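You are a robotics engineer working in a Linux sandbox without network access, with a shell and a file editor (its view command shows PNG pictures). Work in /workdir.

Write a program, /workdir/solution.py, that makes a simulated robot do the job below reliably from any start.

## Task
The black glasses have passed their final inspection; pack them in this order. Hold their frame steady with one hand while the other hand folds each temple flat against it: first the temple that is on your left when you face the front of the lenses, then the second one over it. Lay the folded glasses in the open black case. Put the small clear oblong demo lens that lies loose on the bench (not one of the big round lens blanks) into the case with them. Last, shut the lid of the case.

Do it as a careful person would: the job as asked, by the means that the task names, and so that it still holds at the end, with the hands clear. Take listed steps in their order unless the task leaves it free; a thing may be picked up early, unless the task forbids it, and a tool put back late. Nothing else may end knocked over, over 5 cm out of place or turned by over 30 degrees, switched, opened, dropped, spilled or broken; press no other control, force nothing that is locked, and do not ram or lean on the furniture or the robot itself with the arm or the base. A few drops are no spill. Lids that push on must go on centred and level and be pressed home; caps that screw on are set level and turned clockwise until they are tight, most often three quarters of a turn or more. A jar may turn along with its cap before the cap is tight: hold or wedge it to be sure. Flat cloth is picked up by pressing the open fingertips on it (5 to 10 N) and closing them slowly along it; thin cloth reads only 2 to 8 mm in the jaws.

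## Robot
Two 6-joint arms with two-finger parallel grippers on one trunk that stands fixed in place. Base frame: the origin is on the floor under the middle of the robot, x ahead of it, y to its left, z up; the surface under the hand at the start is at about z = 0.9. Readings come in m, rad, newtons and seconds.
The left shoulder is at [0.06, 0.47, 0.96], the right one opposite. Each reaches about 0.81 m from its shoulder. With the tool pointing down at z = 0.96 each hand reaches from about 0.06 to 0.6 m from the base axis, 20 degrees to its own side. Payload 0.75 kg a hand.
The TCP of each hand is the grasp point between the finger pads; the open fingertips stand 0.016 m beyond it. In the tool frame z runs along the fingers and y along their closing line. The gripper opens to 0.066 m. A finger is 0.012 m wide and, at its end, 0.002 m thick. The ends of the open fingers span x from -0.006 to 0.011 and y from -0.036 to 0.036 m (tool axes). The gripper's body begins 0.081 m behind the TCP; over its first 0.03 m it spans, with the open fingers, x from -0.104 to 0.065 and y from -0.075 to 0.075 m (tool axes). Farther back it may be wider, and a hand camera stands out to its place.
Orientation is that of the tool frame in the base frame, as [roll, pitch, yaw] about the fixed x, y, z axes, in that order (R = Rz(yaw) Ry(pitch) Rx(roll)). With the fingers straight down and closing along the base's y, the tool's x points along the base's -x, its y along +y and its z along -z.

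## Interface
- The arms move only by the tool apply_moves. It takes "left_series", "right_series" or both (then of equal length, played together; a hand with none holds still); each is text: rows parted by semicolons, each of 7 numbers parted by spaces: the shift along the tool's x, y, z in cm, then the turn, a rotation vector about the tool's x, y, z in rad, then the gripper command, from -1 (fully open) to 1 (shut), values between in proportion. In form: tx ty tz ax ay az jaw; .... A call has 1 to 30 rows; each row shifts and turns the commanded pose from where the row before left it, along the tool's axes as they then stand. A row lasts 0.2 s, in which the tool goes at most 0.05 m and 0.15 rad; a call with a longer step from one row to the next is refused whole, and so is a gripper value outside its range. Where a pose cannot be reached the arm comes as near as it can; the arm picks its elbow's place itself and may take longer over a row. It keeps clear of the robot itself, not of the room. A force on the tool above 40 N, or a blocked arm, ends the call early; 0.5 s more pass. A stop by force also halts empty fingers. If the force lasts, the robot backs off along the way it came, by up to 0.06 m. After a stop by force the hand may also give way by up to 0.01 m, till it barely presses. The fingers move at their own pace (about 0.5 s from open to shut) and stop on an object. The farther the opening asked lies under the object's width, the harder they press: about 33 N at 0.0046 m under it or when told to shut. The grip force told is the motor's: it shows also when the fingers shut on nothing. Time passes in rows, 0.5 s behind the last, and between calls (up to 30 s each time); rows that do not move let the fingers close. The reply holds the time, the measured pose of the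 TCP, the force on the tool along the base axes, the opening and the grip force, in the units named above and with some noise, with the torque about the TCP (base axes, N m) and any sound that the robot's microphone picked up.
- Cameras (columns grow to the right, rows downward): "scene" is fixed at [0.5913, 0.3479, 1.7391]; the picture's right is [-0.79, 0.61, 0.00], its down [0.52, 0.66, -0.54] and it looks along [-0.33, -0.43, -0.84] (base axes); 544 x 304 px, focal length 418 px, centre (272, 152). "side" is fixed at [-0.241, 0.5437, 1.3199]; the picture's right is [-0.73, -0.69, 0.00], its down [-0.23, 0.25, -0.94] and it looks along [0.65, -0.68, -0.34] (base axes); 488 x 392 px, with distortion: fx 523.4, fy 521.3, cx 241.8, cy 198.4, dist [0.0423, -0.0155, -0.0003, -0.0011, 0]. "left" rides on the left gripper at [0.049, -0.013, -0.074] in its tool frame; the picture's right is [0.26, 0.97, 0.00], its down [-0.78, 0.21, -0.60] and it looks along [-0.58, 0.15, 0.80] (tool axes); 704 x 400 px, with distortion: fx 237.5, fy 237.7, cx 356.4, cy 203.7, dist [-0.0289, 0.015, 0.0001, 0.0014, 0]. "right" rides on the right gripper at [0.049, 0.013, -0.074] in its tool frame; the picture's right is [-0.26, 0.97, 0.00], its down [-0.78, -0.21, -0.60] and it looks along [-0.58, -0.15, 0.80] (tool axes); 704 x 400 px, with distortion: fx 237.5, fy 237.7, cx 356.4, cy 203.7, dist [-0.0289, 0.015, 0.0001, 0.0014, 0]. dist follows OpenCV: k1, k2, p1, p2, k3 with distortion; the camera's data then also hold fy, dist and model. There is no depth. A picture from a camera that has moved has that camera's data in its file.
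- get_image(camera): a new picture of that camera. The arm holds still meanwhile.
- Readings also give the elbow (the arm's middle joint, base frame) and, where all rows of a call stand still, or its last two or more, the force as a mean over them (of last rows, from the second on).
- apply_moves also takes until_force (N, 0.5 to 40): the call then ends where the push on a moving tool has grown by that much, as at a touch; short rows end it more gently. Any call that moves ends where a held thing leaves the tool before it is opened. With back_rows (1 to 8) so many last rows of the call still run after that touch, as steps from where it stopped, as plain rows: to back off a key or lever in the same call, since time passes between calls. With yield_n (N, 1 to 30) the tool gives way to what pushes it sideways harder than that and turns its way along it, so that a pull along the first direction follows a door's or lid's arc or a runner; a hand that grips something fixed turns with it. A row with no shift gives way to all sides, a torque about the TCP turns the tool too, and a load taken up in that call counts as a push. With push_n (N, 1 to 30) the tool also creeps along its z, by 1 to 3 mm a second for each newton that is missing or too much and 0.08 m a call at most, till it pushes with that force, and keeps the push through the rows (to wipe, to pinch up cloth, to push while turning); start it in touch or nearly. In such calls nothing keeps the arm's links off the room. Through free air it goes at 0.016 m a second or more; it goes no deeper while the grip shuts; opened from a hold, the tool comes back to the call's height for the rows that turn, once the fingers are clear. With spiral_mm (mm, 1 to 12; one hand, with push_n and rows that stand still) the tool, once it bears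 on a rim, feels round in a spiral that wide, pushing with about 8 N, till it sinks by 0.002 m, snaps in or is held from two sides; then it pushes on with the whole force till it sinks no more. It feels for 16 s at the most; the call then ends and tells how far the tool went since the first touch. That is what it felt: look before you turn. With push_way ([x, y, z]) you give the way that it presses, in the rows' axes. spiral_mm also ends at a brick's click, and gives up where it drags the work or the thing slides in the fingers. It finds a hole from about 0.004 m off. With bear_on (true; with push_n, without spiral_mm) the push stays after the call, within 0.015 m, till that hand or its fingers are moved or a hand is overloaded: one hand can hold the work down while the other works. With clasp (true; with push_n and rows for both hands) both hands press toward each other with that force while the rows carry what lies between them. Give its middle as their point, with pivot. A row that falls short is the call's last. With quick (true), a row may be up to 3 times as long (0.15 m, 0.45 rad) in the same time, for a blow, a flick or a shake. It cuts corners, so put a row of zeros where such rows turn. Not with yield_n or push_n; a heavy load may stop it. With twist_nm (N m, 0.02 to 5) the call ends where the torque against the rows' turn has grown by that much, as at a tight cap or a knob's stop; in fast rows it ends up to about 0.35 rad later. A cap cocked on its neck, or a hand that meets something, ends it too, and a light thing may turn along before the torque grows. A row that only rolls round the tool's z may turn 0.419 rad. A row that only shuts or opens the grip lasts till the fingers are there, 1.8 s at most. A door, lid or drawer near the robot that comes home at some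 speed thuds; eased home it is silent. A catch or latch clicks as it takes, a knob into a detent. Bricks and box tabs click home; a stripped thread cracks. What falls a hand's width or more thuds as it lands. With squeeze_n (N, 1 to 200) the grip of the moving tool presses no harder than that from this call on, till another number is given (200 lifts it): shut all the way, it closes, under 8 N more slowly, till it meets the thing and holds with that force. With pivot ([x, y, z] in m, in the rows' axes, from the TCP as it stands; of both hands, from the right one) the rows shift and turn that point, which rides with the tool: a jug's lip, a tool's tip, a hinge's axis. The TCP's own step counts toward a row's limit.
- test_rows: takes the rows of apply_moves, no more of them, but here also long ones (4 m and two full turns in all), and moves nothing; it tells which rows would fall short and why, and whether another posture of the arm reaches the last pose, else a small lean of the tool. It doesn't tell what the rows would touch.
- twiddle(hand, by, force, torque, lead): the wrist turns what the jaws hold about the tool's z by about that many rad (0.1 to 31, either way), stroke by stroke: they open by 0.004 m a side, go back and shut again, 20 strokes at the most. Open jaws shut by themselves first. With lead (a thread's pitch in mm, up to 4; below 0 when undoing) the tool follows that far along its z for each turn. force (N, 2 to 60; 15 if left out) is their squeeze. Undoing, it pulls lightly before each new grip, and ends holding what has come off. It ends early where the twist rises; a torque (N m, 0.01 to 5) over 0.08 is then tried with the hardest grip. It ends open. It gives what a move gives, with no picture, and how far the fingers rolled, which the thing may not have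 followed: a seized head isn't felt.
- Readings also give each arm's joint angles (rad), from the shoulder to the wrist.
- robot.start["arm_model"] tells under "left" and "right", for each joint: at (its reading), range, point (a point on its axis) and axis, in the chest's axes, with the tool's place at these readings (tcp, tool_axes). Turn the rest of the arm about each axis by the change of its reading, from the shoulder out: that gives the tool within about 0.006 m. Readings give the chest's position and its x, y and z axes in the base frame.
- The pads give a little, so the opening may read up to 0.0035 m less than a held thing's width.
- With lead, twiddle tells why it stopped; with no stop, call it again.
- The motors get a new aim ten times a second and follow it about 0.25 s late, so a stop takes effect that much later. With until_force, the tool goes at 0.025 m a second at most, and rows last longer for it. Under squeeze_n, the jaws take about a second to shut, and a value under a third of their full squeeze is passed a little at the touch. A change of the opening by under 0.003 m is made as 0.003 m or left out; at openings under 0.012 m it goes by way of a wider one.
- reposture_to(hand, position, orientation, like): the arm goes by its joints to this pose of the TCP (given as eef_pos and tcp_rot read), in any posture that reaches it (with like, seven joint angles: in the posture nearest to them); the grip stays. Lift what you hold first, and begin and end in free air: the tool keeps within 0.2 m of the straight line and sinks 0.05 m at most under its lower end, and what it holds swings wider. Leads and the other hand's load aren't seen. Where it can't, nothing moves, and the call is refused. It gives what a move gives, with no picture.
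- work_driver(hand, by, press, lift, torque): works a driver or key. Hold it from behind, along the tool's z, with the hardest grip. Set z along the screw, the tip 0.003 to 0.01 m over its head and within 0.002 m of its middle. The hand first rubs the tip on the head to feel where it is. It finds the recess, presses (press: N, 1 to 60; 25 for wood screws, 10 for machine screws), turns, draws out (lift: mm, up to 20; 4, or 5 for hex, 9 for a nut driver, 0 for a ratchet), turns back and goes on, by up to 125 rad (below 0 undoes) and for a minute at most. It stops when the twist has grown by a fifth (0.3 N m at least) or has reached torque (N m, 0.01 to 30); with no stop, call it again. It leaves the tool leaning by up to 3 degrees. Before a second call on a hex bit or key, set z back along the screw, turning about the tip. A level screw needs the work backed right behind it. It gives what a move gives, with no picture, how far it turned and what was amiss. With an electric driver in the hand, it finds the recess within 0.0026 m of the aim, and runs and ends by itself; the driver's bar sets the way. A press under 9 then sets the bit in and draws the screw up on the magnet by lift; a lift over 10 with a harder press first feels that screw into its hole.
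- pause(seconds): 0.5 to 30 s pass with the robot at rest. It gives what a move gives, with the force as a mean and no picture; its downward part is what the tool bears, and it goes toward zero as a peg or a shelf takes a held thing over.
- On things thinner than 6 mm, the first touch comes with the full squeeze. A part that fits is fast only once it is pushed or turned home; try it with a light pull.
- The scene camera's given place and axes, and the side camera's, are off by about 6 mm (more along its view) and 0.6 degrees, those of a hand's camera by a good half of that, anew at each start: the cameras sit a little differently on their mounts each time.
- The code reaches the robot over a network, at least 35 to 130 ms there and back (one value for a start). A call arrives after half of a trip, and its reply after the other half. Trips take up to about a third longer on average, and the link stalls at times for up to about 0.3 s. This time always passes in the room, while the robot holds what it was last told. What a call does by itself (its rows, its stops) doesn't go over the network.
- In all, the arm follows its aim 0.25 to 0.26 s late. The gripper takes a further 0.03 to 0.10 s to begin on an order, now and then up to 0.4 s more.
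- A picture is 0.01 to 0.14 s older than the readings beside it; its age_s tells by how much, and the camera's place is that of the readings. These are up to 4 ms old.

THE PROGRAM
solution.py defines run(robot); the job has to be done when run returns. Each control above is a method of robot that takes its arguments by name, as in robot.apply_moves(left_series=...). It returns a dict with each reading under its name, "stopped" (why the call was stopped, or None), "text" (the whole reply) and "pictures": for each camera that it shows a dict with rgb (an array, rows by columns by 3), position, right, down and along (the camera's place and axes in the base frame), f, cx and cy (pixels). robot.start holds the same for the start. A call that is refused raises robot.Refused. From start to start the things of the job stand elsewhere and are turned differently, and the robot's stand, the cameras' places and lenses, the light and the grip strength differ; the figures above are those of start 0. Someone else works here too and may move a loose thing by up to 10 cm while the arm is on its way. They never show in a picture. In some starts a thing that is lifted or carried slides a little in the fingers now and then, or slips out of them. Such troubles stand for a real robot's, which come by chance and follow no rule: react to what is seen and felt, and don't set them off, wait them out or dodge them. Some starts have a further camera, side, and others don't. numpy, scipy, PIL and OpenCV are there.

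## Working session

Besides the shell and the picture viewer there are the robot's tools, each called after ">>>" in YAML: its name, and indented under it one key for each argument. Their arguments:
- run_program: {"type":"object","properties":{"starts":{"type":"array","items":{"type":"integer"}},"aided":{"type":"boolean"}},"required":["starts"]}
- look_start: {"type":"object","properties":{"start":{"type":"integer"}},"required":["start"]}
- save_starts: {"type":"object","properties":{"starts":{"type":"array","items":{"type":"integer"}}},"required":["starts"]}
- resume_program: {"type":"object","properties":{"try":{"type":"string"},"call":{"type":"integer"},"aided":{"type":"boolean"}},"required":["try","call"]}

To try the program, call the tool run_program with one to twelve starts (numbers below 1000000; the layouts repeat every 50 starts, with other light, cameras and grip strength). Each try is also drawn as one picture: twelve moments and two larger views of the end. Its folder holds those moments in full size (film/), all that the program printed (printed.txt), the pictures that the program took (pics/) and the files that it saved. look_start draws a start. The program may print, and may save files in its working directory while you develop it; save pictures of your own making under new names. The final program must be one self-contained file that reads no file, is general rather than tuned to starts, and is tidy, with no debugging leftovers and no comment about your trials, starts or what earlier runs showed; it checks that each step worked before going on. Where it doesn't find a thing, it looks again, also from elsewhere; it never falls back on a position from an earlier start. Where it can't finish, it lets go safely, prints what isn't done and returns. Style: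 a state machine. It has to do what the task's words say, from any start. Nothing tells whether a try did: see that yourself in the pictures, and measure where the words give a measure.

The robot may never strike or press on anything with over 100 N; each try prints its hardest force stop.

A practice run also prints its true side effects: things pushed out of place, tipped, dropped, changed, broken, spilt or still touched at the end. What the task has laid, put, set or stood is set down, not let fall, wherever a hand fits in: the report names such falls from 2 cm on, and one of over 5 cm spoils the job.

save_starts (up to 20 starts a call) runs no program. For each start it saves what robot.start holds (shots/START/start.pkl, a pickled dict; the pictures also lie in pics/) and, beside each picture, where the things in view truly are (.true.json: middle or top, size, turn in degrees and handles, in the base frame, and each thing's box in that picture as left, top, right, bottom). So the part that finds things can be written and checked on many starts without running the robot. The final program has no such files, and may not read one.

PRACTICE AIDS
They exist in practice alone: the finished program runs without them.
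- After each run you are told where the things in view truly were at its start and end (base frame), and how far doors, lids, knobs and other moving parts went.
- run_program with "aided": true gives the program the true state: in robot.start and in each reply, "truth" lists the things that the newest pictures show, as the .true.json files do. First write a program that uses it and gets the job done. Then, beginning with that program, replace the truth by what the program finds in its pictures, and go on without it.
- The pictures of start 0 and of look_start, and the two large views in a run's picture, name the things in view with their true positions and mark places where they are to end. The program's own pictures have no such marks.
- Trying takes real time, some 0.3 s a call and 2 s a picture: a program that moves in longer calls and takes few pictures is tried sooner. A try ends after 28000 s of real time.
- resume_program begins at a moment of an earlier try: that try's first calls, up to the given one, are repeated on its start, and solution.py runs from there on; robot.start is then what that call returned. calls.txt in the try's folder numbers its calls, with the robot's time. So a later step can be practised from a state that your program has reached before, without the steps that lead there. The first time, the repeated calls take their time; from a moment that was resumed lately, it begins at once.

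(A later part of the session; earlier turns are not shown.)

```bash
cd /workdir; mkdir -p dev; cat > dev/common.py <<'EOF'
import json, pickle, glob, numpy as np
def truth(s):
    T={}
    for f in glob.glob(f'/workdir/shots/{s}/pics/*.true.json'):
        for t in json.load(open(f))['things']:
            T.setdefault(t['name'],t)
    return T
def start(s): return pickle.load(open(f'/workdir/shots/{s}/start.pkl','rb'))
EOF
cd dev; python3 -c "
from common import *
names=set()
for s in range(40):
    T=truth(s); st=start(s); names|=set(T)
    g=T.get('glasses',{}); c=T.get('glasses case',{}); d=T.get('demo lens',{}); l=T.get('black case lid',{})
    print(s,'G',g.get('centre'),g.get('yaw'),g.get('size'),'C',c.get('centre'),c.get('yaw'),c.get('size'),'D',d.get('centre'),d.get('yaw'),d.get('size'),l.get('now'),T['left temple']['now'],T['right temple']['now'])
for s in range(40):
    st=start(s); print(s, st['left_eef_pos'],st['right_eef_pos'],st['chest position'],st['pictures']['scene']['position'],st['pictures']['scene']['f'],st['pictures']['side']['position'] if 'side' in st['pictures'] else None, st['pictures']['left']['f'],st['arm_model']['left']['point'][1])
print(names)
"
```

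```text
0 G [0.298, -0.034, 0.918] -123.0 [0.142, 0.016, 0.037] C [0.422, 0.156, 0.915] 46.0 [0.172, 0.073, 0.03] D [0.364, -0.273, 0.902] -154.0 [0.052, 0.032, 0.005] 138.0 0.0 0.0
1 G [0.39, -0.067, 0.918] -120.0 [0.142, 0.016, 0.037] C [0.468, 0.256, 0.915] 142.0 [0.172, 0.073, 0.03] D [0.471, -0.276, 0.902] -161.0 [0.052, 0.032, 0.005] 138.0 0.0 0.0
2 G [0.389, -0.043, 0.918] 88.0 [0.142, 0.016, 0.037] C [0.453, 0.135, 0.915] 48.0 [0.172, 0.073, 0.03] D [0.346, -0.166, 0.902] 147.0 [0.052, 0.032, 0.005] 138.0 0.0 0.0
3 G [0.335, -0.118, 0.918] -91.0 [0.142, 0.016, 0.037] C [0.356, 0.169, 0.915] 47.0 [0.172, 0.073, 0.03] D [0.354, -0.31, 0.902] -144.0 [0.052, 0.032, 0.005] 138.0 0.0 0.0
4 G [0.364, -0.103, 0.918] -48.0 [0.142, 0.016, 0.037] C [0.392, 0.138, 0.915] -89.0 [0.172, 0.073, 0.03] D [0.427, -0.267, 0.902] -18.0 [0.052, 0.032, 0.005] 138.0 0.0 0.0
5 G [0.31, -0.116, 0.918] -70.0 [0.142, 0.016, 0.037] C [0.409, 0.179, 0.915] -152.0 [0.172, 0.073, 0.03] D [0.355, -0.231, 0.902] 30.0 [0.052, 0.032, 0.005] 138.0 0.0 0.0
6 G [0.352, -0.039, 0.918] -81.0 [0.142, 0.016, 0.037] C [0.359, 0.206, 0.915] 129.0 [0.172, 0.073, 0.03] D [0.427, -0.152, 0.902] -2.0 [0.052, 0.032, 0.005] 138.0 0.0 0.0
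7 G [0.32, -0.087, 0.918] -46.0 [0.142, 0.016, 0.037] C [0.442, 0.151, 0.915] -171.0 [0.172, 0.073, 0.03] D [0.366, -0.296, 0.902] -163.0 [0.052, 0.032, 0.005] 138.0 0.0 0.0
8 G [0.331, -0.002, 0.918] -102.0 [0.142, 0.016, 0.037] C [0.389, 0.246, 0.915] 169.0 [0.172, 0.073, 0.03] D [0.383, -0.188, 0.902] -50.0 [0.052, 0.032, 0.005] 138.0 0.0 0.0
9 G [0.321, -0.02, 0.918] -77.0 [0.142, 0.016, 0.037] C [0.43, 0.262, 0.915] 68.0 [0.172, 0.073, 0.03] D [0.428, -0.222, 0.902] -41.0 [0.052, 0.032, 0.005] 138.0 0.0 0.0
10 G [0.449, -0.147, 0.918] 101.0 [0.142, 0.016, 0.037] C [0.406, 0.066, 0.915] 127.0 [0.172, 0.073, 0.03] D [0.345, -0.274, 0.902] -105.0 [0.052, 0.032, 0.005] 138.0 0.0 0.0
11 G [0.424, -0.037, 0.918] -95.0 [0.142, 0.016, 0.037] C [0.507, 0.307, 0.915] -8.0 [0.172, 0.073, 0.03] D [0.532, -0.277, 0.902] -110.0 [0.052, 0.032, 0.005] 138.0 0.0 0.0
12 G [0.316, -0.021, 0.918] -98.0 [0.142, 0.016, 0.037] C [0.367, 0.174, 0.915] 147.0 [0.172, 0.073, 0.03] D [0.392, -0.151, 0.902] -174.0 [0.052, 0.032, 0.005] 138.0 0.0 0.0
13 G [0.291, -0.03, 0.918] -105.0 [0.142, 0.016, 0.037] C [0.441, 0.221, 0.915] -137.0 [0.172, 0.073, 0.03] D [0.38, -0.287, 0.902] 13.0 [0.052, 0.032, 0.005] 138.0 0.0 0.0
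14 G [0.295, -0.096, 0.918] -94.0 [0.142, 0.016, 0.037] C [0.375, 0.201, 0.915] 63.0 [0.172, 0.073, 0.03] D [0.398, -0.357, 0.902] 54.0 [0.052, 0.032, 0.005] 138.0 0.0 0.0
15 G [0.492, -0.064, 0.918] 107.0 [0.142, 0.016, 0.037] C [0.509, 0.21, 0.915] -92.0 [0.172, 0.073, 0.03] D [0.414, -0.197, 0.902] 173.0 [0.052, 0.032, 0.005] 138.0 0.0 0.0
16 G [0.374, -0.041, 0.918] -109.0 [0.142, 0.016, 0.037] C [0.508, 0.263, 0.915] -62.0 [0.172, 0.073, 0.03] D [0.451, -0.222, 0.902] 30.0 [0.052, 0.032, 0.005] 138.0 0.0 0.0
17 G [0.438, -0.128, 0.918] 127.0 [0.142, 0.016, 0.037] C [0.369, 0.097, 0.915] -1.0 [0.172, 0.073, 0.03] D [0.37, -0.327, 0.902] 53.0 [0.052, 0.032, 0.005] 138.0 0.0 0.0
18 G [0.358, -0.014, 0.918] -87.0 [0.142, 0.016, 0.037] C [0.492, 0.164, 0.915] 49.0 [0.172, 0.073, 0.03] D [0.483, -0.188, 0.902] -157.0 [0.052, 0.032, 0.005] 138.0 0.0 0.0
19 G [0.296, -0.111, 0.918] -79.0 [0.142, 0.016, 0.037] C [0.451, 0.19, 0.915] -26.0 [0.172, 0.073, 0.03] D [0.373, -0.2, 0.902] -30.0 [0.052, 0.032, 0.005] 138.0 0.0 0.0
20 G [0.371, -0.027, 0.918] -46.0 [0.142, 0.016, 0.037] C [0.512, 0.158, 0.915] 169.0 [0.172, 0.073, 0.03] D [0.43, -0.227, 0.902] -114.0 [0.052, 0.032, 0.005] 138.0 0.0 0.0
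21 G [0.398, 0.06, 0.918] -104.0 [0.142, 0.016, 0.037] C [0.45, 0.266, 0.915] -19.0 [0.172, 0.073, 0.03] D [0.476, -0.222, 0.902] -162.0 [0.052, 0.032, 0.005] 138.0 0.0 0.0
22 G [0.305, -0.062, 0.918] -101.0 [0.142, 0.016, 0.037] C [0.411, 0.159, 0.915] -164.0 [0.172, 0.073, 0.03] D [0.364, -0.3, 0.902] 118.0 [0.052, 0.032, 0.005] 138.0 0.0 0.0
23 G [0.32, -0.09, 0.918] -61.0 [0.142, 0.016, 0.037] C [0.419, 0.187, 0.915] -138.0 [0.172, 0.073, 0.03] D [0.384, -0.231, 0.902] 85.0 [0.052, 0.032, 0.005] 138.0 0.0 0.0
24 G [0.373, -0.046, 0.918] -64.0 [0.142, 0.016, 0.037] C [0.375, 0.156, 0.915] -26.0 [0.172, 0.073, 0.03] D [0.439, -0.201, 0.902] 81.0 [0.052, 0.032, 0.005] 138.0 0.0 0.0
25 G [0.317, -0.029, 0.918] -123.0 [0.142, 0.016, 0.037] C [0.441, 0.229, 0.915] 153.0 [0.172, 0.073, 0.03] D [0.363, -0.247, 0.902] 89.0 [0.052, 0.032, 0.005] 138.0 0.0 0.0
26 G [0.385, -0.068, 0.918] -91.0 [0.142, 0.016, 0.037] C [0.432, 0.127, 0.915] -144.0 [0.172, 0.073, 0.03] D [0.466, -0.188, 0.902] -22.0 [0.052, 0.032, 0.005] 138.0 0.0 0.0
27 G [0.412, -0.075, 0.918] -97.0 [0.142, 0.016, 0.037] C [0.466, 0.169, 0.915] -30.0 [0.172, 0.073, 0.03] D [0.489, -0.303, 0.902] -17.0 [0.052, 0.032, 0.005] 138.0 0.0 0.0
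28 G [0.312, -0.017, 0.918] -127.0 [0.142, 0.016, 0.037] C [0.418, 0.158, 0.915] 4.0 [0.172, 0.073, 0.03] D [0.359, -0.255, 0.902] 67.0 [0.052, 0.032, 0.005] 138.0 0.0 0.0
29 G [0.364, -0.064, 0.918] -117.0 [0.142, 0.016, 0.037] C [0.44, 0.186, 0.915] 77.0 [0.172, 0.073, 0.03] D [0.437, -0.299, 0.902] -138.0 [0.052, 0.032, 0.005] 138.0 0.0 0.0
30 G [0.345, -0.105, 0.918] -82.0 [0.142, 0.016, 0.037] C [0.383, 0.199, 0.915] -135.0 [0.172, 0.073, 0.03] D [0.391, -0.239, 0.902] -14.0 [0.052, 0.032, 0.005] 138.0 0.0 0.0
31 G [0.259, -0.039, 0.918] -91.0 [0.142, 0.016, 0.037] C [0.314, 0.201, 0.915] 103.0 [0.172, 0.073, 0.03] D [0.299, -0.251, 0.902] -53.0 [0.052, 0.032, 0.005] 138.0 0.0 0.0
32 G [0.369, -0.051, 0.918] -51.0 [0.142, 0.016, 0.037] C [0.501, 0.126, 0.915] -47.0 [0.172, 0.073, 0.03] D [0.423, -0.192, 0.902] -34.0 [0.052, 0.032, 0.005] 138.0 0.0 0.0
33 G [0.36, -0.115, 0.918] -132.0 [0.142, 0.016, 0.037] C [0.43, 0.088, 0.915] -86.0 [0.172, 0.073, 0.03] D [0.407, -0.368, 0.902] -100.0 [0.052, 0.032, 0.005] 138.0 0.0 0.0
34 G [0.375, -0.023, 0.918] -72.0 [0.142, 0.016, 0.037] C [0.431, 0.196, 0.915] 95.0 [0.172, 0.073, 0.03] D [0.452, -0.152, 0.902] -82.0 [0.052, 0.032, 0.005] 138.0 0.0 0.0
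35 G [0.404, -0.049, 0.918] -84.0 [0.142, 0.016, 0.037] C [0.379, 0.266, 0.915] 9.0 [0.172, 0.073, 0.03] D [0.461, -0.163, 0.902] 170.0 [0.052, 0.032, 0.005] 138.0 0.0 0.0
36 G [0.366, -0.08, 0.918] -93.0 [0.142, 0.016, 0.037] C [0.549, 0.223, 0.932] -44.0 [0.172, 0.073, 0.03] D [0.403, -0.339, 0.902] 156.0 [0.052, 0.032, 0.005] 138.0 0.0 0.0
37 G [0.275, -0.036, 0.918] -94.0 [0.142, 0.016, 0.037] C [0.394, 0.222, 0.915] -174.0 [0.172, 0.073, 0.03] D [0.378, -0.211, 0.902] -154.0 [0.052, 0.032, 0.005] 138.0 0.0 0.0
38 G [0.456, -0.127, 0.918] -107.0 [0.142, 0.016, 0.037] C [0.557, 0.18, 0.915] -163.0 [0.172, 0.073, 0.03] D [0.517, -0.291, 0.902] -158.0 [0.052, 0.032, 0.005] 138.0 0.0 0.0
39 G [0.377, -0.067, 0.918] -140.0 [0.142, 0.016, 0.037] C [0.457, 0.246, 0.915] -42.0 [0.172, 0.073, 0.03] D [0.424, -0.185, 0.902] -1.0 [0.052, 0.032, 0.005] 138.0 0.0 0.0
0 [0.306, 0.1794, 1.1643] [0.26, -0.1282, 1.1644] [-0.0001, -0.0001, 0.96] [0.5913 0.3479 1.7391] 417.6 [-0.241   0.5437  1.3199] 237.5 [0.06, 0.47, 0.0]
1 [0.269, 0.1104, 1.1637] [0.2681, -0.1104, 1.1633] [-0.0001, 0.0001, 0.9601] [0.6473 0.7073 1.5046] 397.0 [-0.0305 -1.1016  1.309 ] 237.5 [0.06, 0.47, 0.0]
2 [0.261, 0.1261, 1.1633] [0.2648, -0.1187, 1.164] [-0.0002, 0.0, 0.9601] [ 0.5453 -0.467   1.6277] 360.7 [ 0.1985 -1.0396  1.4127] 237.5 [0.06, 0.47, 0.0]
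3 [0.2767, 0.0901, 1.1631] [0.2638, -0.1201, 1.1635] [-0.0001, -0.0002, 0.9599] [0.5846 0.604  1.5032] 417.6 [ 0.2786 -0.8359  1.3177] 237.5 [0.06, 0.47, 0.0]
4 [0.2664, 0.1165, 1.1639] [0.2723, -0.1008, 1.1639] [-0.0002, -0.0001, 0.96] [ 0.2962 -0.6687  1.6031] 321.3 [0.5607 0.6913 1.3457] 237.5 [0.06, 0.47, 0.0]
5 [0.2779, 0.0855, 1.1634] [0.2639, -0.1207, 1.164] [-0.0002, -0.0002, 0.9601] [0.3126 0.6855 1.4811] 408.2 [ 0.3663 -0.7527  1.3222] 237.5 [0.06, 0.47, 0.0]
6 [0.3056, 0.1801, 1.1642] [0.3004, -0.4698, 1.1583] [-0.0, 0.0, 0.9602] [0.736  0.3596 1.691 ] 416.1 [-0.0089 -0.8921  1.256 ] 237.5 [0.06, 0.47, 0.0]
7 [0.2593, 0.1298, 1.164] [0.2683, -0.1105, 1.1637] [0.0, 0.0, 0.9599] [0.5028 0.4206 1.6989] 404.8 [ 0.0833 -0.8063  1.2389] 237.5 [0.06, 0.47, 0.0]
8 [0.2785, 0.2187, 1.1644] [0.3002, -0.4697, 1.1586] [-0.0, 0.0, 0.9599] [0.8927 0.0039 1.7221] 417.6 [-0.3074  0.495   1.3849] 237.5 [0.06, 0.47, 0.0]
9 [0.3088, 0.1741, 1.1647] [0.3006, -0.4696, 1.1584] [0.0, -0.0001, 0.9601] [ 0.7045 -0.395   1.8296] 378.9 [0.5136 0.7694 1.3819] 237.5 [0.06, 0.47, 0.0]
10 [0.3003, 0.4705, 1.1611] [0.2745, -0.2251, 1.1648] [0.0001, 0.0002, 0.9601] [0.2641 0.6403 1.7881] 417.6 [-0.2872 -0.5066  1.3726] 237.5 [0.06, 0.47, 0.0]
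11 [0.3044, 0.181, 1.164] [0.2751, -0.0923, 1.1633] [0.0, 0.0, 0.9602] [0.4477 1.1165 1.7178] 417.6 [ 0.0261 -1.0812  1.4553] 237.5 [0.06, 0.47, 0.0]
12 [0.254, 0.1408, 1.1639] [0.3005, -0.4703, 1.1584] [0.0, 0.0, 0.96] [ 0.8086 -0.1213  1.7555] 417.6 [0.5019 0.6839 1.2916] 237.5 [0.06, 0.47, 0.0]
13 [0.2577, 0.1341, 1.1642] [0.3004, -0.4705, 1.1585] [0.0001, -0.0, 0.9602] [0.6508 0.5399 1.6081] 347.9 [0.4259 1.1102 1.3723] 237.5 [0.06, 0.47, 0.0]
14 [0.2626, 0.1247, 1.1641] [0.2623, -0.1237, 1.1639] [-0.0, 0.0001, 0.9599] [0.6425 0.3495 1.7818] 417.6 [0.641  1.0317 1.5419] 237.5 [0.06, 0.47, 0.0]
15 [0.3031, 0.184, 1.164] [0.264, -0.1209, 1.1636] [-0.0, -0.0001, 0.96] [0.779  0.3511 1.6999] 363.7 [ 0.3961 -0.7116  1.2848] 237.5 [0.06, 0.47, 0.0]
16 [0.2616, 0.1252, 1.164] [0.2708, -0.1035, 1.1633] [-0.0002, -0.0001, 0.9599] [0.6458 0.5253 1.7211] 344.8 [0.1098 1.1553 1.4385] 237.5 [0.06, 0.47, 0.0]
17 [0.3005, 0.4704, 1.1609] [0.2804, -0.2163, 1.1646] [0.0, -0.0001, 0.96] [0.4856 0.7901 1.6189] 417.6 [-0.32   -0.554   1.3738] 237.5 [0.06, 0.47, 0.0]
18 [0.3014, 0.1862, 1.1642] [0.2749, -0.0936, 1.1631] [0.0, -0.0001, 0.9599] [0.672  0.4194 1.7095] 416.5 [ 0.2846 -0.7189  1.3957] 237.5 [0.06, 0.47, 0.0]
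19 [0.2719, 0.1021, 1.1642] [0.2738, -0.0963, 1.1638] [0.0001, 0.0001, 0.9599] [ 0.5737 -0.4567  1.6602] 341.9 [ 0.0946 -1.0138  1.5208] 237.5 [0.06, 0.47, 0.0]
20 [0.2986, 0.1914, 1.1638] [0.3002, -0.4705, 1.1582] [-0.0, 0.0, 0.9602] [0.7035 0.3714 1.6868] 325.1 [0.0741 0.6433 1.261 ] 237.5 [0.06, 0.47, 0.0]
21 [0.2694, 0.2307, 1.1647] [0.3004, -0.4702, 1.1587] [0.0002, -0.0, 0.9598] [0.6291 0.6025 1.6294] 313.4 [ 0.4626 -1.2057  1.5513] 237.5 [0.06, 0.47, 0.0]
22 [0.2703, 0.1059, 1.1633] [0.2543, -0.1396, 1.164] [-0.0, 0.0001, 0.96] [0.5094 0.4846 1.6503] 417.6 [ 0.3479 -1.1217  1.5372] 237.5 [0.06, 0.47, 0.0]
23 [0.2672, 0.1141, 1.1633] [0.2705, -0.1047, 1.1634] [-0.0001, 0.0002, 0.9599] [0.7291 0.7469 1.8598] 417.6 [0.4258 0.7632 1.3079] 237.5 [0.06, 0.47, 0.0]
24 [0.2584, 0.133, 1.1641] [0.3002, -0.4701, 1.1585] [-0.0001, -0.0001, 0.9601] [ 0.2674 -0.6504  1.7467] 392.1 [-0.3373  0.4005  1.294 ] 237.5 [0.06, 0.47, 0.0]
25 [0.2598, 0.13, 1.1638] [0.2744, -0.0955, 1.1638] [0.0, 0.0, 0.9599] [0.6857 0.4304 1.6735] 373.7 [0.5767 1.0569 1.5113] 237.5 [0.06, 0.47, 0.0]
26 [0.2596, 0.1304, 1.1638] [0.2588, -0.1312, 1.164] [0.0, 0.0001, 0.9599] [0.7328 0.3727 1.6557] 417.6 [ 0.4139 -0.7672  1.2312] 237.5 [0.06, 0.47, 0.0]
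27 [0.2766, 0.0886, 1.1641] [0.2663, -0.115, 1.1634] [-0.0, -0.0, 0.96] [ 0.2686 -0.6908  1.609 ] 324.4 [0.5589 1.0995 1.35  ] 237.5 [0.06, 0.47, 0.0]
28 [0.2653, 0.1185, 1.1642] [0.2675, -0.1122, 1.1634] [0.0003, -0.0001, 0.9601] [ 0.7803 -0.005   1.7245] 402.5 [ 0.3801 -0.771   1.3337] 237.5 [0.06, 0.47, 0.0]
29 [0.2568, 0.1355, 1.1642] [0.2719, -0.1024, 1.1633] [-0.0, 0.0002, 0.9601] [0.628  0.5793 2.0813] 417.6 [0.5301 0.7497 1.348 ] 237.5 [0.06, 0.47, 0.0]
30 [0.2736, 0.0983, 1.1629] [0.2607, -0.1272, 1.164] [0.0, 0.0, 0.9601] [0.7729 0.8406 1.7529] 417.6 [0.1023 0.7499 1.39  ] 237.5 [0.06, 0.47, 0.0]
31 [0.307, 0.1779, 1.1642] [0.3006, -0.4701, 1.1587] [-0.0, -0.0002, 0.9598] [9.3790e-01 1.5000e-03 1.5461e+00] 417.6 [0.5588 1.0468 1.3733] 237.5 [0.06, 0.47, 0.0]
32 [0.2538, 0.1405, 1.1646] [0.2699, -0.1058, 1.1639] [-0.0, -0.0001, 0.9601] [ 0.7897 -0.2378  1.6809] 369.9 [0.2321 0.7377 1.2276] 237.5 [0.06, 0.47, 0.0]
33 [0.3007, 0.4697, 1.1588] [0.2549, -0.1383, 1.1643] [-0.0001, -0.0001, 0.9599] [0.0279 0.6286 1.7729] 404.2 [ 0.0536 -0.8211  1.3625] 237.5 [0.06, 0.47, 0.0]
34 [0.286, 0.21, 1.1643] [0.3004, -0.4701, 1.1583] [0.0, 0.0001, 0.96] [ 0.7154 -0.5422  1.7261] 399.9 [0.5229 1.0487 1.4884] 237.5 [0.06, 0.47, 0.0]
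35 [0.2982, 0.1909, 1.1639] [0.2779, -0.0852, 1.1635] [-0.0002, -0.0, 0.9599] [0.7729 0.4651 1.6771] 417.6 [ 0.4599 -0.7133  1.2375] 237.5 [0.06, 0.47, 0.0]
36 [0.2609, 0.1275, 1.1644] [0.2705, -0.1057, 1.1642] [-0.0001, -0.0001, 0.96] [0.5314 0.6547 1.631 ] 377.6 [0.8599 1.428  1.6422] 237.5 [0.06, 0.47, 0.0]
37 [0.3078, 0.1766, 1.1638] [0.3002, -0.4705, 1.1582] [-0.0001, -0.0001, 0.96] [-0.5375  0.4859  1.8124] 417.6 [-0.1288 -0.8511  1.2893] 237.5 [0.06, 0.47, 0.0]
38 [0.2649, 0.1192, 1.1641] [0.2655, -0.1169, 1.164] [0.0, 0.0002, 0.9601] [0.542  0.5853 1.6067] 385.0 [ 0.4928 -0.783   1.4089] 237.5 [0.06, 0.47, 0.0]
39 [0.2576, 0.1339, 1.164] [0.3008, -0.4701, 1.1586] [-0.0, 0.0001, 0.96] [ 0.405  -0.6766  1.7473] 384.5 [0.121  0.7496 1.3586] 237.5 [0.06, 0.47, 0.0]
{'used lens block', 'paper towel', 'edger window', 'rinse bottle', 'lens cloth', 'order card', 'demo lens', 'black glasses case', 'lens spray', 'spray button', 'backing strip', 'left temple', 'black case lid', 'right temple', 'lid', 'lens envelope', 'glasses', 'precision screwdriver', 'glasses case'}
```

```bash
cd /workdir/dev; python3 -c "
from common import *
import cv2
ims=[start(s)['pictures']['scene']['rgb'][:,:,::-1] for s in range(12)]
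print([i.shape for i in ims])
cv2.imwrite('m.png',np.vstack([np.hstack(ims[i*3:i*3+3]) for i in range(4)]))
ims=[start(s)['pictures']['right']['rgb'][:,:,::-1] for s in range(6)]
cv2.imwrite('m2.png',np.vstack([np.hstack(ims[i*2:i*2+2]) for i in range(3)]))
"
```

```text
[(304, 544, 3), (304, 544, 3), (304, 544, 3), (304, 544, 3), (304, 544, 3), (304, 544, 3), (304, 544, 3), (304, 544, 3), (304, 544, 3), (304, 544, 3), (304, 544, 3), (304, 544, 3)]
```

View /workdir/dev/m.png

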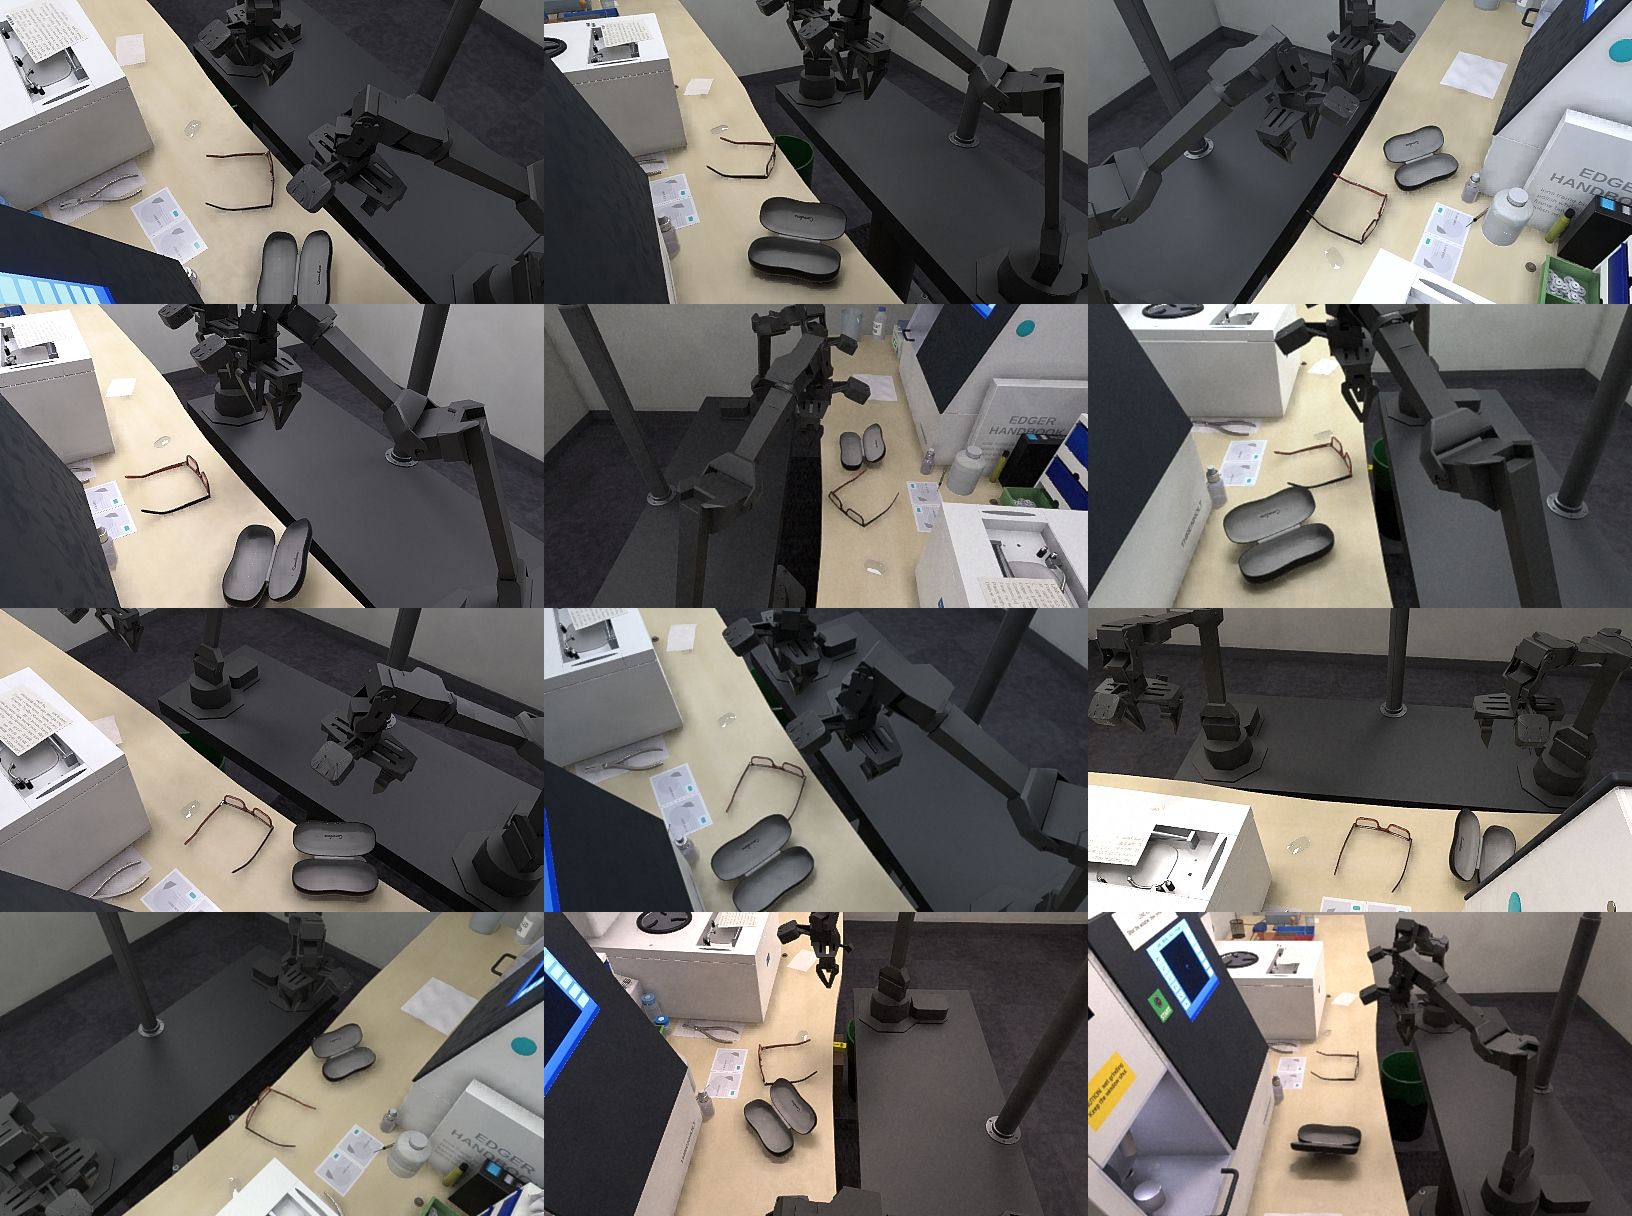

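View /workdir/dev/m2.png

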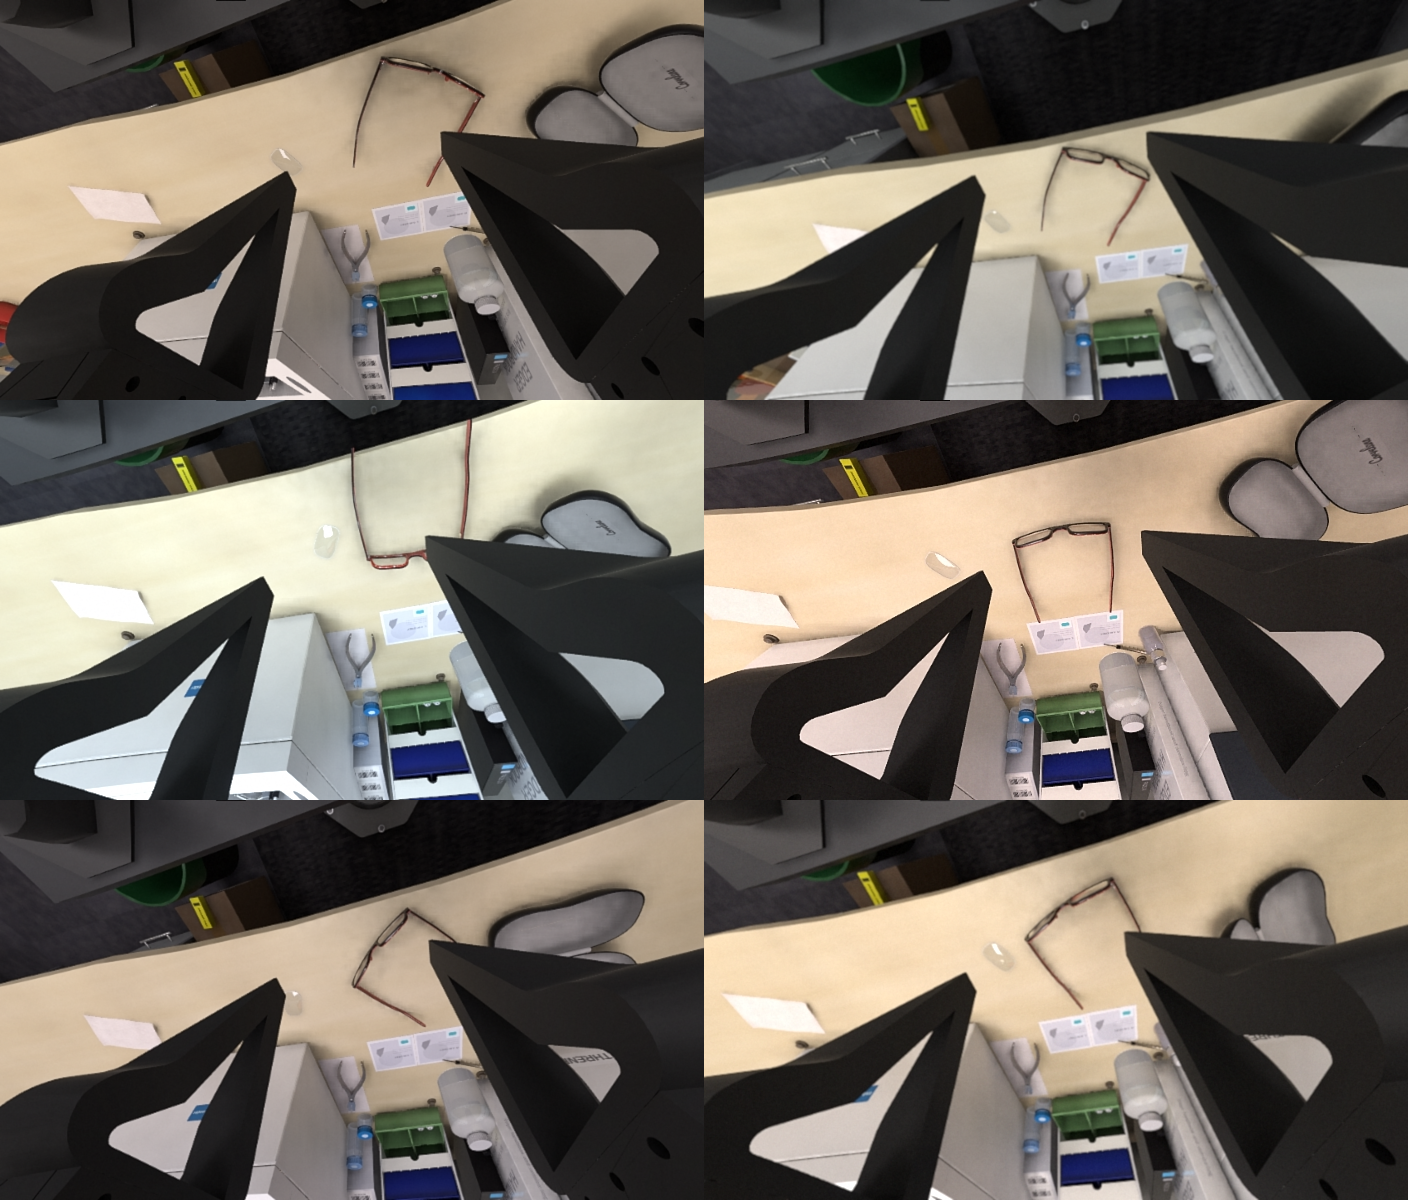

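```bash
cd /workdir/dev; python3 -c "
from common import *
import cv2
for s in range(40):
    T=truth(s)
    g=T['glasses']['centre']; c=T['glasses case']['centre']; d=T['demo lens']['centre']
    L=np.array([.06,.47]);R=np.array([.06,-.47]);n=np.linalg.norm
    b=T.get('rinse bottle',{}); sp=T.get('lens spray',{})
    print(s,'G L%.2f R%.2f'%(n(g[:2]-L),n(g[:2]-R)),'C L%.2f R%.2f'%(n(c[:2]-L),n(c[:2]-R)),'D L%.2f R%.2f'%(n(d[:2]-L),n(d[:2]-R)),b.get('centre'),b.get('yaw'),sp.get('centre'),T['glasses case']['tilt'])
print(truth(36)['glasses case'],truth(36)['black case lid'])
st=start(36)['pictures']
a=cv2.resize(st['scene']['rgb'],(716,400));
cv2.imwrite('m.png',np.hstack([a,st['left']['rgb']])[:,:,::-1])
"
```

```text
0 G L0.56 R0.50 C L0.48 R0.72 D L0.80 R0.36 [0.656, 0.0, 0.97] -82.0 [0.57, 0.064, 0.938] 0
1 G L0.63 R0.52 C L0.46 R0.83 D L0.85 R0.45 None None None 0
2 G L0.61 R0.54 C L0.52 R0.72 D L0.70 R0.42 None None [0.57, 0.114, 0.938] 0
3 G L0.65 R0.45 C L0.42 R0.70 D L0.83 R0.33 None None [0.57, 0.014, 0.938] 0
4 G L0.65 R0.48 C L0.47 R0.69 D L0.82 R0.42 None None [0.62, 0.064, 0.938] 0
5 G L0.64 R0.43 C L0.45 R0.74 D L0.76 R0.38 [0.656, -0.05, 0.97] -82.0 [0.57, 0.014, 0.938] 0
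6 G L0.59 R0.52 C L0.40 R0.74 D L0.72 R0.49 None None [0.62, 0.164, 0.938] 0
7 G L0.61 R0.46 C L0.50 R0.73 D L0.82 R0.35 [0.656, -0.05, 0.97] -82.0 [0.57, 0.014, 0.938] 0
8 G L0.54 R0.54 C L0.40 R0.79 D L0.73 R0.43 None None [0.57, 0.114, 0.938] 0
9 G L0.56 R0.52 C L0.42 R0.82 D L0.78 R0.44 None None [0.62, 0.164, 0.938] 0
10 G L0.73 R0.51 C L0.53 R0.64 D L0.80 R0.35 None None [0.57, 0.014, 0.938] 0
11 G L0.62 R0.57 C L0.48 R0.90 D L0.88 R0.51 None None [0.67, 0.114, 0.938] 0
12 G L0.55 R0.52 C L0.43 R0.71 D L0.70 R0.46 None None [0.57, 0.064, 0.938] 0
13 G L0.55 R0.50 C L0.46 R0.79 D L0.82 R0.37 None None [0.57, 0.114, 0.938] 0
14 G L0.61 R0.44 C L0.41 R0.74 D L0.89 R0.36 [0.656, -0.05, 0.97] -82.0 [0.57, 0.014, 0.938] 0
15 G L0.69 R0.59 C L0.52 R0.81 D L0.76 R0.45 None None [0.62, 0.064, 0.938] 0
16 G L0.60 R0.53 C L0.49 R0.86 D L0.79 R0.46 None None [0.62, 0.064, 0.938] 0
17 G L0.71 R0.51 C L0.48 R0.65 D L0.86 R0.34 None None [0.57, 0.014, 0.938] 0
18 G L0.57 R0.54 C L0.53 R0.77 D L0.78 R0.51 None None [0.67, 0.114, 0.938] 0
19 G L0.63 R0.43 C L0.48 R0.77 D L0.74 R0.41 [0.656, -0.05, 0.97] -82.0 [0.57, 0.014, 0.938] 0
20 G L0.59 R0.54 C L0.55 R0.77 D L0.79 R0.44 None None [0.62, 0.064, 0.938] 0
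21 G L0.53 R0.63 C L0.44 R0.83 D L0.81 R0.48 None None [0.62, 0.164, 0.938] 0
22 G L0.59 R0.48 C L0.47 R0.72 D L0.83 R0.35 None None [0.57, 0.014, 0.938] 0
23 G L0.62 R0.46 C L0.46 R0.75 D L0.77 R0.40 [0.656, 0.05, 0.97] -82.0 [0.57, 0.114, 0.938] 0
24 G L0.60 R0.53 C L0.44 R0.70 D L0.77 R0.46 None None [0.62, 0.114, 0.938] 0
25 G L0.56 R0.51 C L0.45 R0.80 D L0.78 R0.38 [0.656, 0.0, 0.97] -82.0 [0.57, 0.064, 0.938] 0
26 G L0.63 R0.52 C L0.51 R0.70 D L0.77 R0.49 None None [0.62, 0.064, 0.938] 0
27 G L0.65 R0.53 C L0.51 R0.76 D L0.88 R0.46 None None None 0
28 G L0.55 R0.52 C L0.47 R0.72 D L0.78 R0.37 [0.656, 0.05, 0.97] -82.0 [0.57, 0.114, 0.938] 0
29 G L0.61 R0.51 C L0.47 R0.76 D L0.86 R0.41 None None [0.62, 0.064, 0.938] 0
30 G L0.64 R0.46 C L0.42 R0.74 D L0.78 R0.40 None None [0.57, 0.014, 0.938] 0
31 G L0.55 R0.47 C L0.37 R0.72 D L0.76 R0.32 [0.656, 0.05, 0.97] -82.0 [0.57, 0.114, 0.938] 0
32 G L0.61 R0.52 C L0.56 R0.74 D L0.75 R0.46 None None [0.62, 0.064, 0.938] 0
33 G L0.66 R0.46 C L0.53 R0.67 D L0.91 R0.36 None None None 0
34 G L0.59 R0.55 C L0.46 R0.76 D L0.74 R0.50 None None None 0
35 G L0.62 R0.54 C L0.38 R0.80 D L0.75 R0.51 None None [0.62, 0.114, 0.938] 0
36 G L0.63 R0.50 C L0.55 R0.85 D L0.88 R0.37 None None None 42
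37 G L0.55 R0.48 C L0.42 R0.77 D L0.75 R0.41 [0.656, 0.05, 0.97] -82.0 [0.57, 0.114, 0.938] 0
38 G L0.72 R0.52 C L0.58 R0.82 D L0.89 R0.49 None None None 0
39 G L0.62 R0.51 C L0.46 R0.82 D L0.75 R0.46 None None [0.62, 0.064, 0.938] 0
{'name': 'glasses case', 'centre': [0.549, 0.223, 0.932], 'size': [0.172, 0.073, 0.03], 'yaw': -44.0, 'tilt': 42, 'foot_top_z': [0.897, 0.968], 'box': [183, 234, 244, 268]} {'name': 'black case lid', 'centre': [0.603, 0.279, 0.905], 'handles': [[0.626, 0.303, 0.914]], 'moves': 'turns', 'axis': [-0.72, 0.69, 0.0], 'pivot': [0.576, 0.251, 0.918], 'now': 138.0, 'shut_open': [0.0, 138.0], 'box': [185, 259, 231, 286]}
```

View /workdir/dev/m.png

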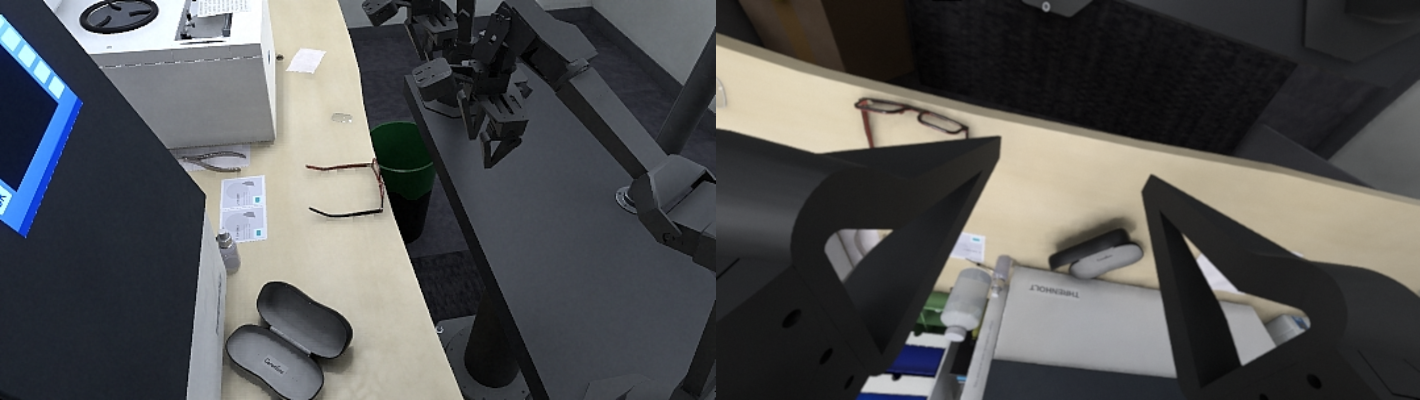

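```bash
cd /workdir/dev; python3 -c "
from common import *
from scipy.spatial.transform import Rotation as Ro
np.set_printoptions(precision=4,suppress=True)
for s in range(0,12):
    st=start(s)
    for h in ['left','right']:
        R=Ro.from_euler('xyz',st[h+'_tcp_rot']).as_matrix(); p=np.array(st[h+'_eef_pos']); c=st['pictures'][h]
        print(s,h,R.T@(c['position']-p),R.T@c['right'],R.T@c['along'],c['f'],c['cx'],c['cy'],c['dist'],c['rgb'].shape)
print([s for s in range(40) if 'side' not in start(s)['pictures']])
"
cat > /workdir/dev/probe1.py <<'EOF'
import numpy as np, pickle, time
from scipy.spatial.transform import Rotation as Ro
np.set_printoptions(precision=4,suppress=True,linewidth=200)
def pose(r,h):
    return np.array(r[h+'_eef_pos']),Ro.from_euler('xyz',r[h+'_tcp_rot']).as_matrix()
def rows_to(p0,R0,p1,R1,jaw,step=0.04,ang=0.12,still=0):
    rv=Ro.from_matrix(R0.T@R1).as_rotvec()
    n=int(max(1,np.ceil(np.linalg.norm(p1-p0)/step),np.ceil(np.linalg.norm(rv)/ang)))
    out=[];R=R0
    for i in range(n):
        d=R.T@(p1-p0)/n*100
        out.append('%.4f %.4f %.4f %.5f %.5f %.5f %.3f'%(*d,*(rv/n),jaw))
        R=R@Ro.from_rotvec(rv/n).as_matrix()
    out+=['0 0 0 0 0 0 %.3f'%jaw]*still
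    return ';'.join(out)
DOWN=np.diag([-1.,1,-1])
def Rz(a): return Ro.from_euler('z',a,degrees=True).as_matrix()
def run(robot):
    r=robot.start; log=[]
    print(r.keys())
    h='right'
    p,R=pose(r,h)
    for tgt,yaw in [((0.26,-0.13,1.10),0),((0.26,-0.13,1.10),0),((0.26,-0.08,1.03),0),((0.26,-0.08,1.03),30),((0.26,-0.08,1.0),-30),((0.33,-0.27,1.0),0),((0.33,-0.27,0.95),0)]:
        p1=np.array(tgt);R1=Rz(yaw)@DOWN
        t=time.time()
        r=robot.apply_moves(right_series=rows_to(p,R,p1,R1,-1))
        p,R=p1,R1
        pm,Rm=pose(r,h)
        print(time.time()-t,r['time_s'],'err',pm-p1,np.degrees(Ro.from_matrix(Rm@R1.T).as_rotvec()),r['right_force'],list(r['pictures']),r['stopped'])
        t=time.time()
        r2=robot.get_image(camera='right')
        print('  img',time.time()-t,r2.keys(),r2.get('time_s'))
        log.append(r2)
    print(r['text'])
    print(r2['text'])
    print(robot.test_rows(right_series='0 30 0 0 0 0 -1; 0 30 0 0 0 0 -1'))
    pickle.dump(log,open('log.pkl','wb'))
EOF
cp /workdir/dev/probe1.py /workdir/solution.py
```

```text
0 left [ 0.0474 -0.0119 -0.0737] [ 0.2543  0.9671 -0.    ] [-0.5771  0.1517  0.8026] 237.5 356.4 203.7 [-0.0289  0.015   0.0001  0.0014  0.    ] (400, 704, 3)
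0 right [ 0.0481  0.0125 -0.0737] [-0.2574  0.9664 -0.001 ] [-0.5769 -0.1529  0.8024] 237.5 356.4 203.7 [-0.0289  0.015   0.0001  0.0014  0.    ] (400, 704, 3)
1 left [ 0.0496 -0.0134 -0.0737] [0.2569 0.9665 0.    ] [-0.5773  0.1535  0.8019] 237.5 356.4 203.7 [-0.0289  0.015   0.0001  0.0014  0.    ] (400, 704, 3)
1 right [ 0.0488  0.0132 -0.0738] [-0.2552  0.9669  0.0011] [-0.5782 -0.1534  0.8014] 237.5 356.4 203.7 [-0.0289  0.015   0.0001  0.0014  0.    ] (400, 704, 3)
2 left [ 0.0483 -0.0117 -0.0736] [0.2574 0.9662 0.0001] [-0.5752  0.1531  0.8037] 237.5 356.4 203.7 [-0.0289  0.015   0.0001  0.0014  0.    ] (400, 704, 3)
2 right [ 0.048   0.0128 -0.0739] [-0.2557  0.9668  0.0008] [-0.5754 -0.1529  0.8035] 237.5 356.4 203.7 [-0.0289  0.015   0.0001  0.0014  0.    ] (400, 704, 3)
3 left [ 0.0486 -0.0143 -0.0739] [0.2552 0.9669 0.0002] [-0.5761  0.1519  0.8032] 237.5 356.4 203.7 [-0.0289  0.015   0.0001  0.0014  0.    ] (400, 704, 3)
3 right [ 0.049   0.0127 -0.0739] [-0.2564  0.9666  0.0009] [-0.5756 -0.1535  0.8032] 237.5 356.4 203.7 [-0.0289  0.015   0.0001  0.0014  0.    ] (400, 704, 3)
4 left [ 0.048  -0.012  -0.0736] [0.2554 0.9668 0.0001] [-0.5767  0.1522  0.8026] 237.5 356.4 203.7 [-0.0289  0.015   0.0001  0.0014  0.    ] (400, 704, 3)
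4 right [ 0.0483  0.0124 -0.0738] [-0.2559  0.9667 -0.0009] [-0.5771 -0.152   0.8024] 237.5 356.4 203.7 [-0.0289  0.015   0.0001  0.0014  0.    ] (400, 704, 3)
5 left [ 0.0479 -0.0141 -0.0739] [ 0.2559  0.9667 -0.0024] [-0.5748  0.1542  0.8037] 237.5 356.4 203.7 [-0.0289  0.015   0.0001  0.0014  0.    ] (400, 704, 3)
5 right [ 0.049   0.0127 -0.0741] [-0.2565  0.9665  0.    ] [-0.5748 -0.1526  0.8038] 237.5 356.4 203.7 [-0.0289  0.015   0.0001  0.0014  0.    ] (400, 704, 3)
6 left [ 0.0501 -0.0128 -0.0735] [ 0.2564  0.9666 -0.0015] [-0.5754  0.1539  0.8032] 237.5 356.4 203.7 [-0.0289  0.015   0.0001  0.0014  0.    ] (400, 704, 3)
6 right [ 0.0486  0.0137 -0.0738] [-0.2557  0.9667 -0.001 ] [-0.5762 -0.1516  0.8032] 237.5 356.4 203.7 [-0.0289  0.015   0.0001  0.0014  0.    ] (400, 704, 3)
7 left [ 0.0488 -0.0115 -0.0737] [0.2555 0.9668 0.0005] [-0.5779  0.1523  0.8019] 237.5 356.4 203.7 [-0.0289  0.015   0.0001  0.0014  0.    ] (400, 704, 3)
7 right [ 0.0482  0.0126 -0.0741] [-0.2562  0.9666  0.0002] [-0.5781 -0.1534  0.8014] 237.5 356.4 203.7 [-0.0289  0.015   0.0001  0.0014  0.    ] (400, 704, 3)
8 left [ 0.0472 -0.013  -0.0733] [0.256  0.9667 0.001 ] [-0.5763  0.1517  0.803 ] 237.5 356.4 203.7 [-0.0289  0.015   0.0001  0.0014  0.    ] (400, 704, 3)
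8 right [ 0.0485  0.0124 -0.0735] [-0.2564  0.9666 -0.0001] [-0.5765 -0.1528  0.8027] 237.5 356.4 203.7 [-0.0289  0.015   0.0001  0.0014  0.    ] (400, 704, 3)
9 left [ 0.0476 -0.0121 -0.0737] [0.2545 0.9671 0.0005] [-0.5758  0.1511  0.8034] 237.5 356.4 203.7 [-0.0289  0.015   0.0001  0.0014  0.    ] (400, 704, 3)
9 right [ 0.0484  0.0125 -0.0739] [-0.2581  0.9661  0.0011] [-0.5757 -0.1548  0.803 ] 237.5 356.4 203.7 [-0.0289  0.015   0.0001  0.0014  0.    ] (400, 704, 3)
10 left [ 0.0473 -0.0135 -0.0735] [0.2557 0.9668 0.001 ] [-0.5772  0.1518  0.8024] 237.5 356.4 203.7 [-0.0289  0.015   0.0001  0.0014  0.    ] (400, 704, 3)
10 right [ 0.0489  0.0122 -0.0739] [-0.2546  0.9671  0.0002] [-0.5757 -0.1519  0.8034] 237.5 356.4 203.7 [-0.0289  0.015   0.0001  0.0014  0.    ] (400, 704, 3)
11 left [ 0.0475 -0.0136 -0.0729] [0.2574 0.9664 0.0003] [-0.5776  0.1536  0.8018] 237.5 356.4 203.7 [-0.0289  0.015   0.0001  0.0014  0.    ] (400, 704, 3)
11 right [ 0.0488  0.0126 -0.0742] [-0.2557  0.9668 -0.0014] [-0.5765 -0.1513  0.803 ] 237.5 356.4 203.7 [-0.0289  0.015   0.0001  0.0014  0.    ] (400, 704, 3)
[]
```

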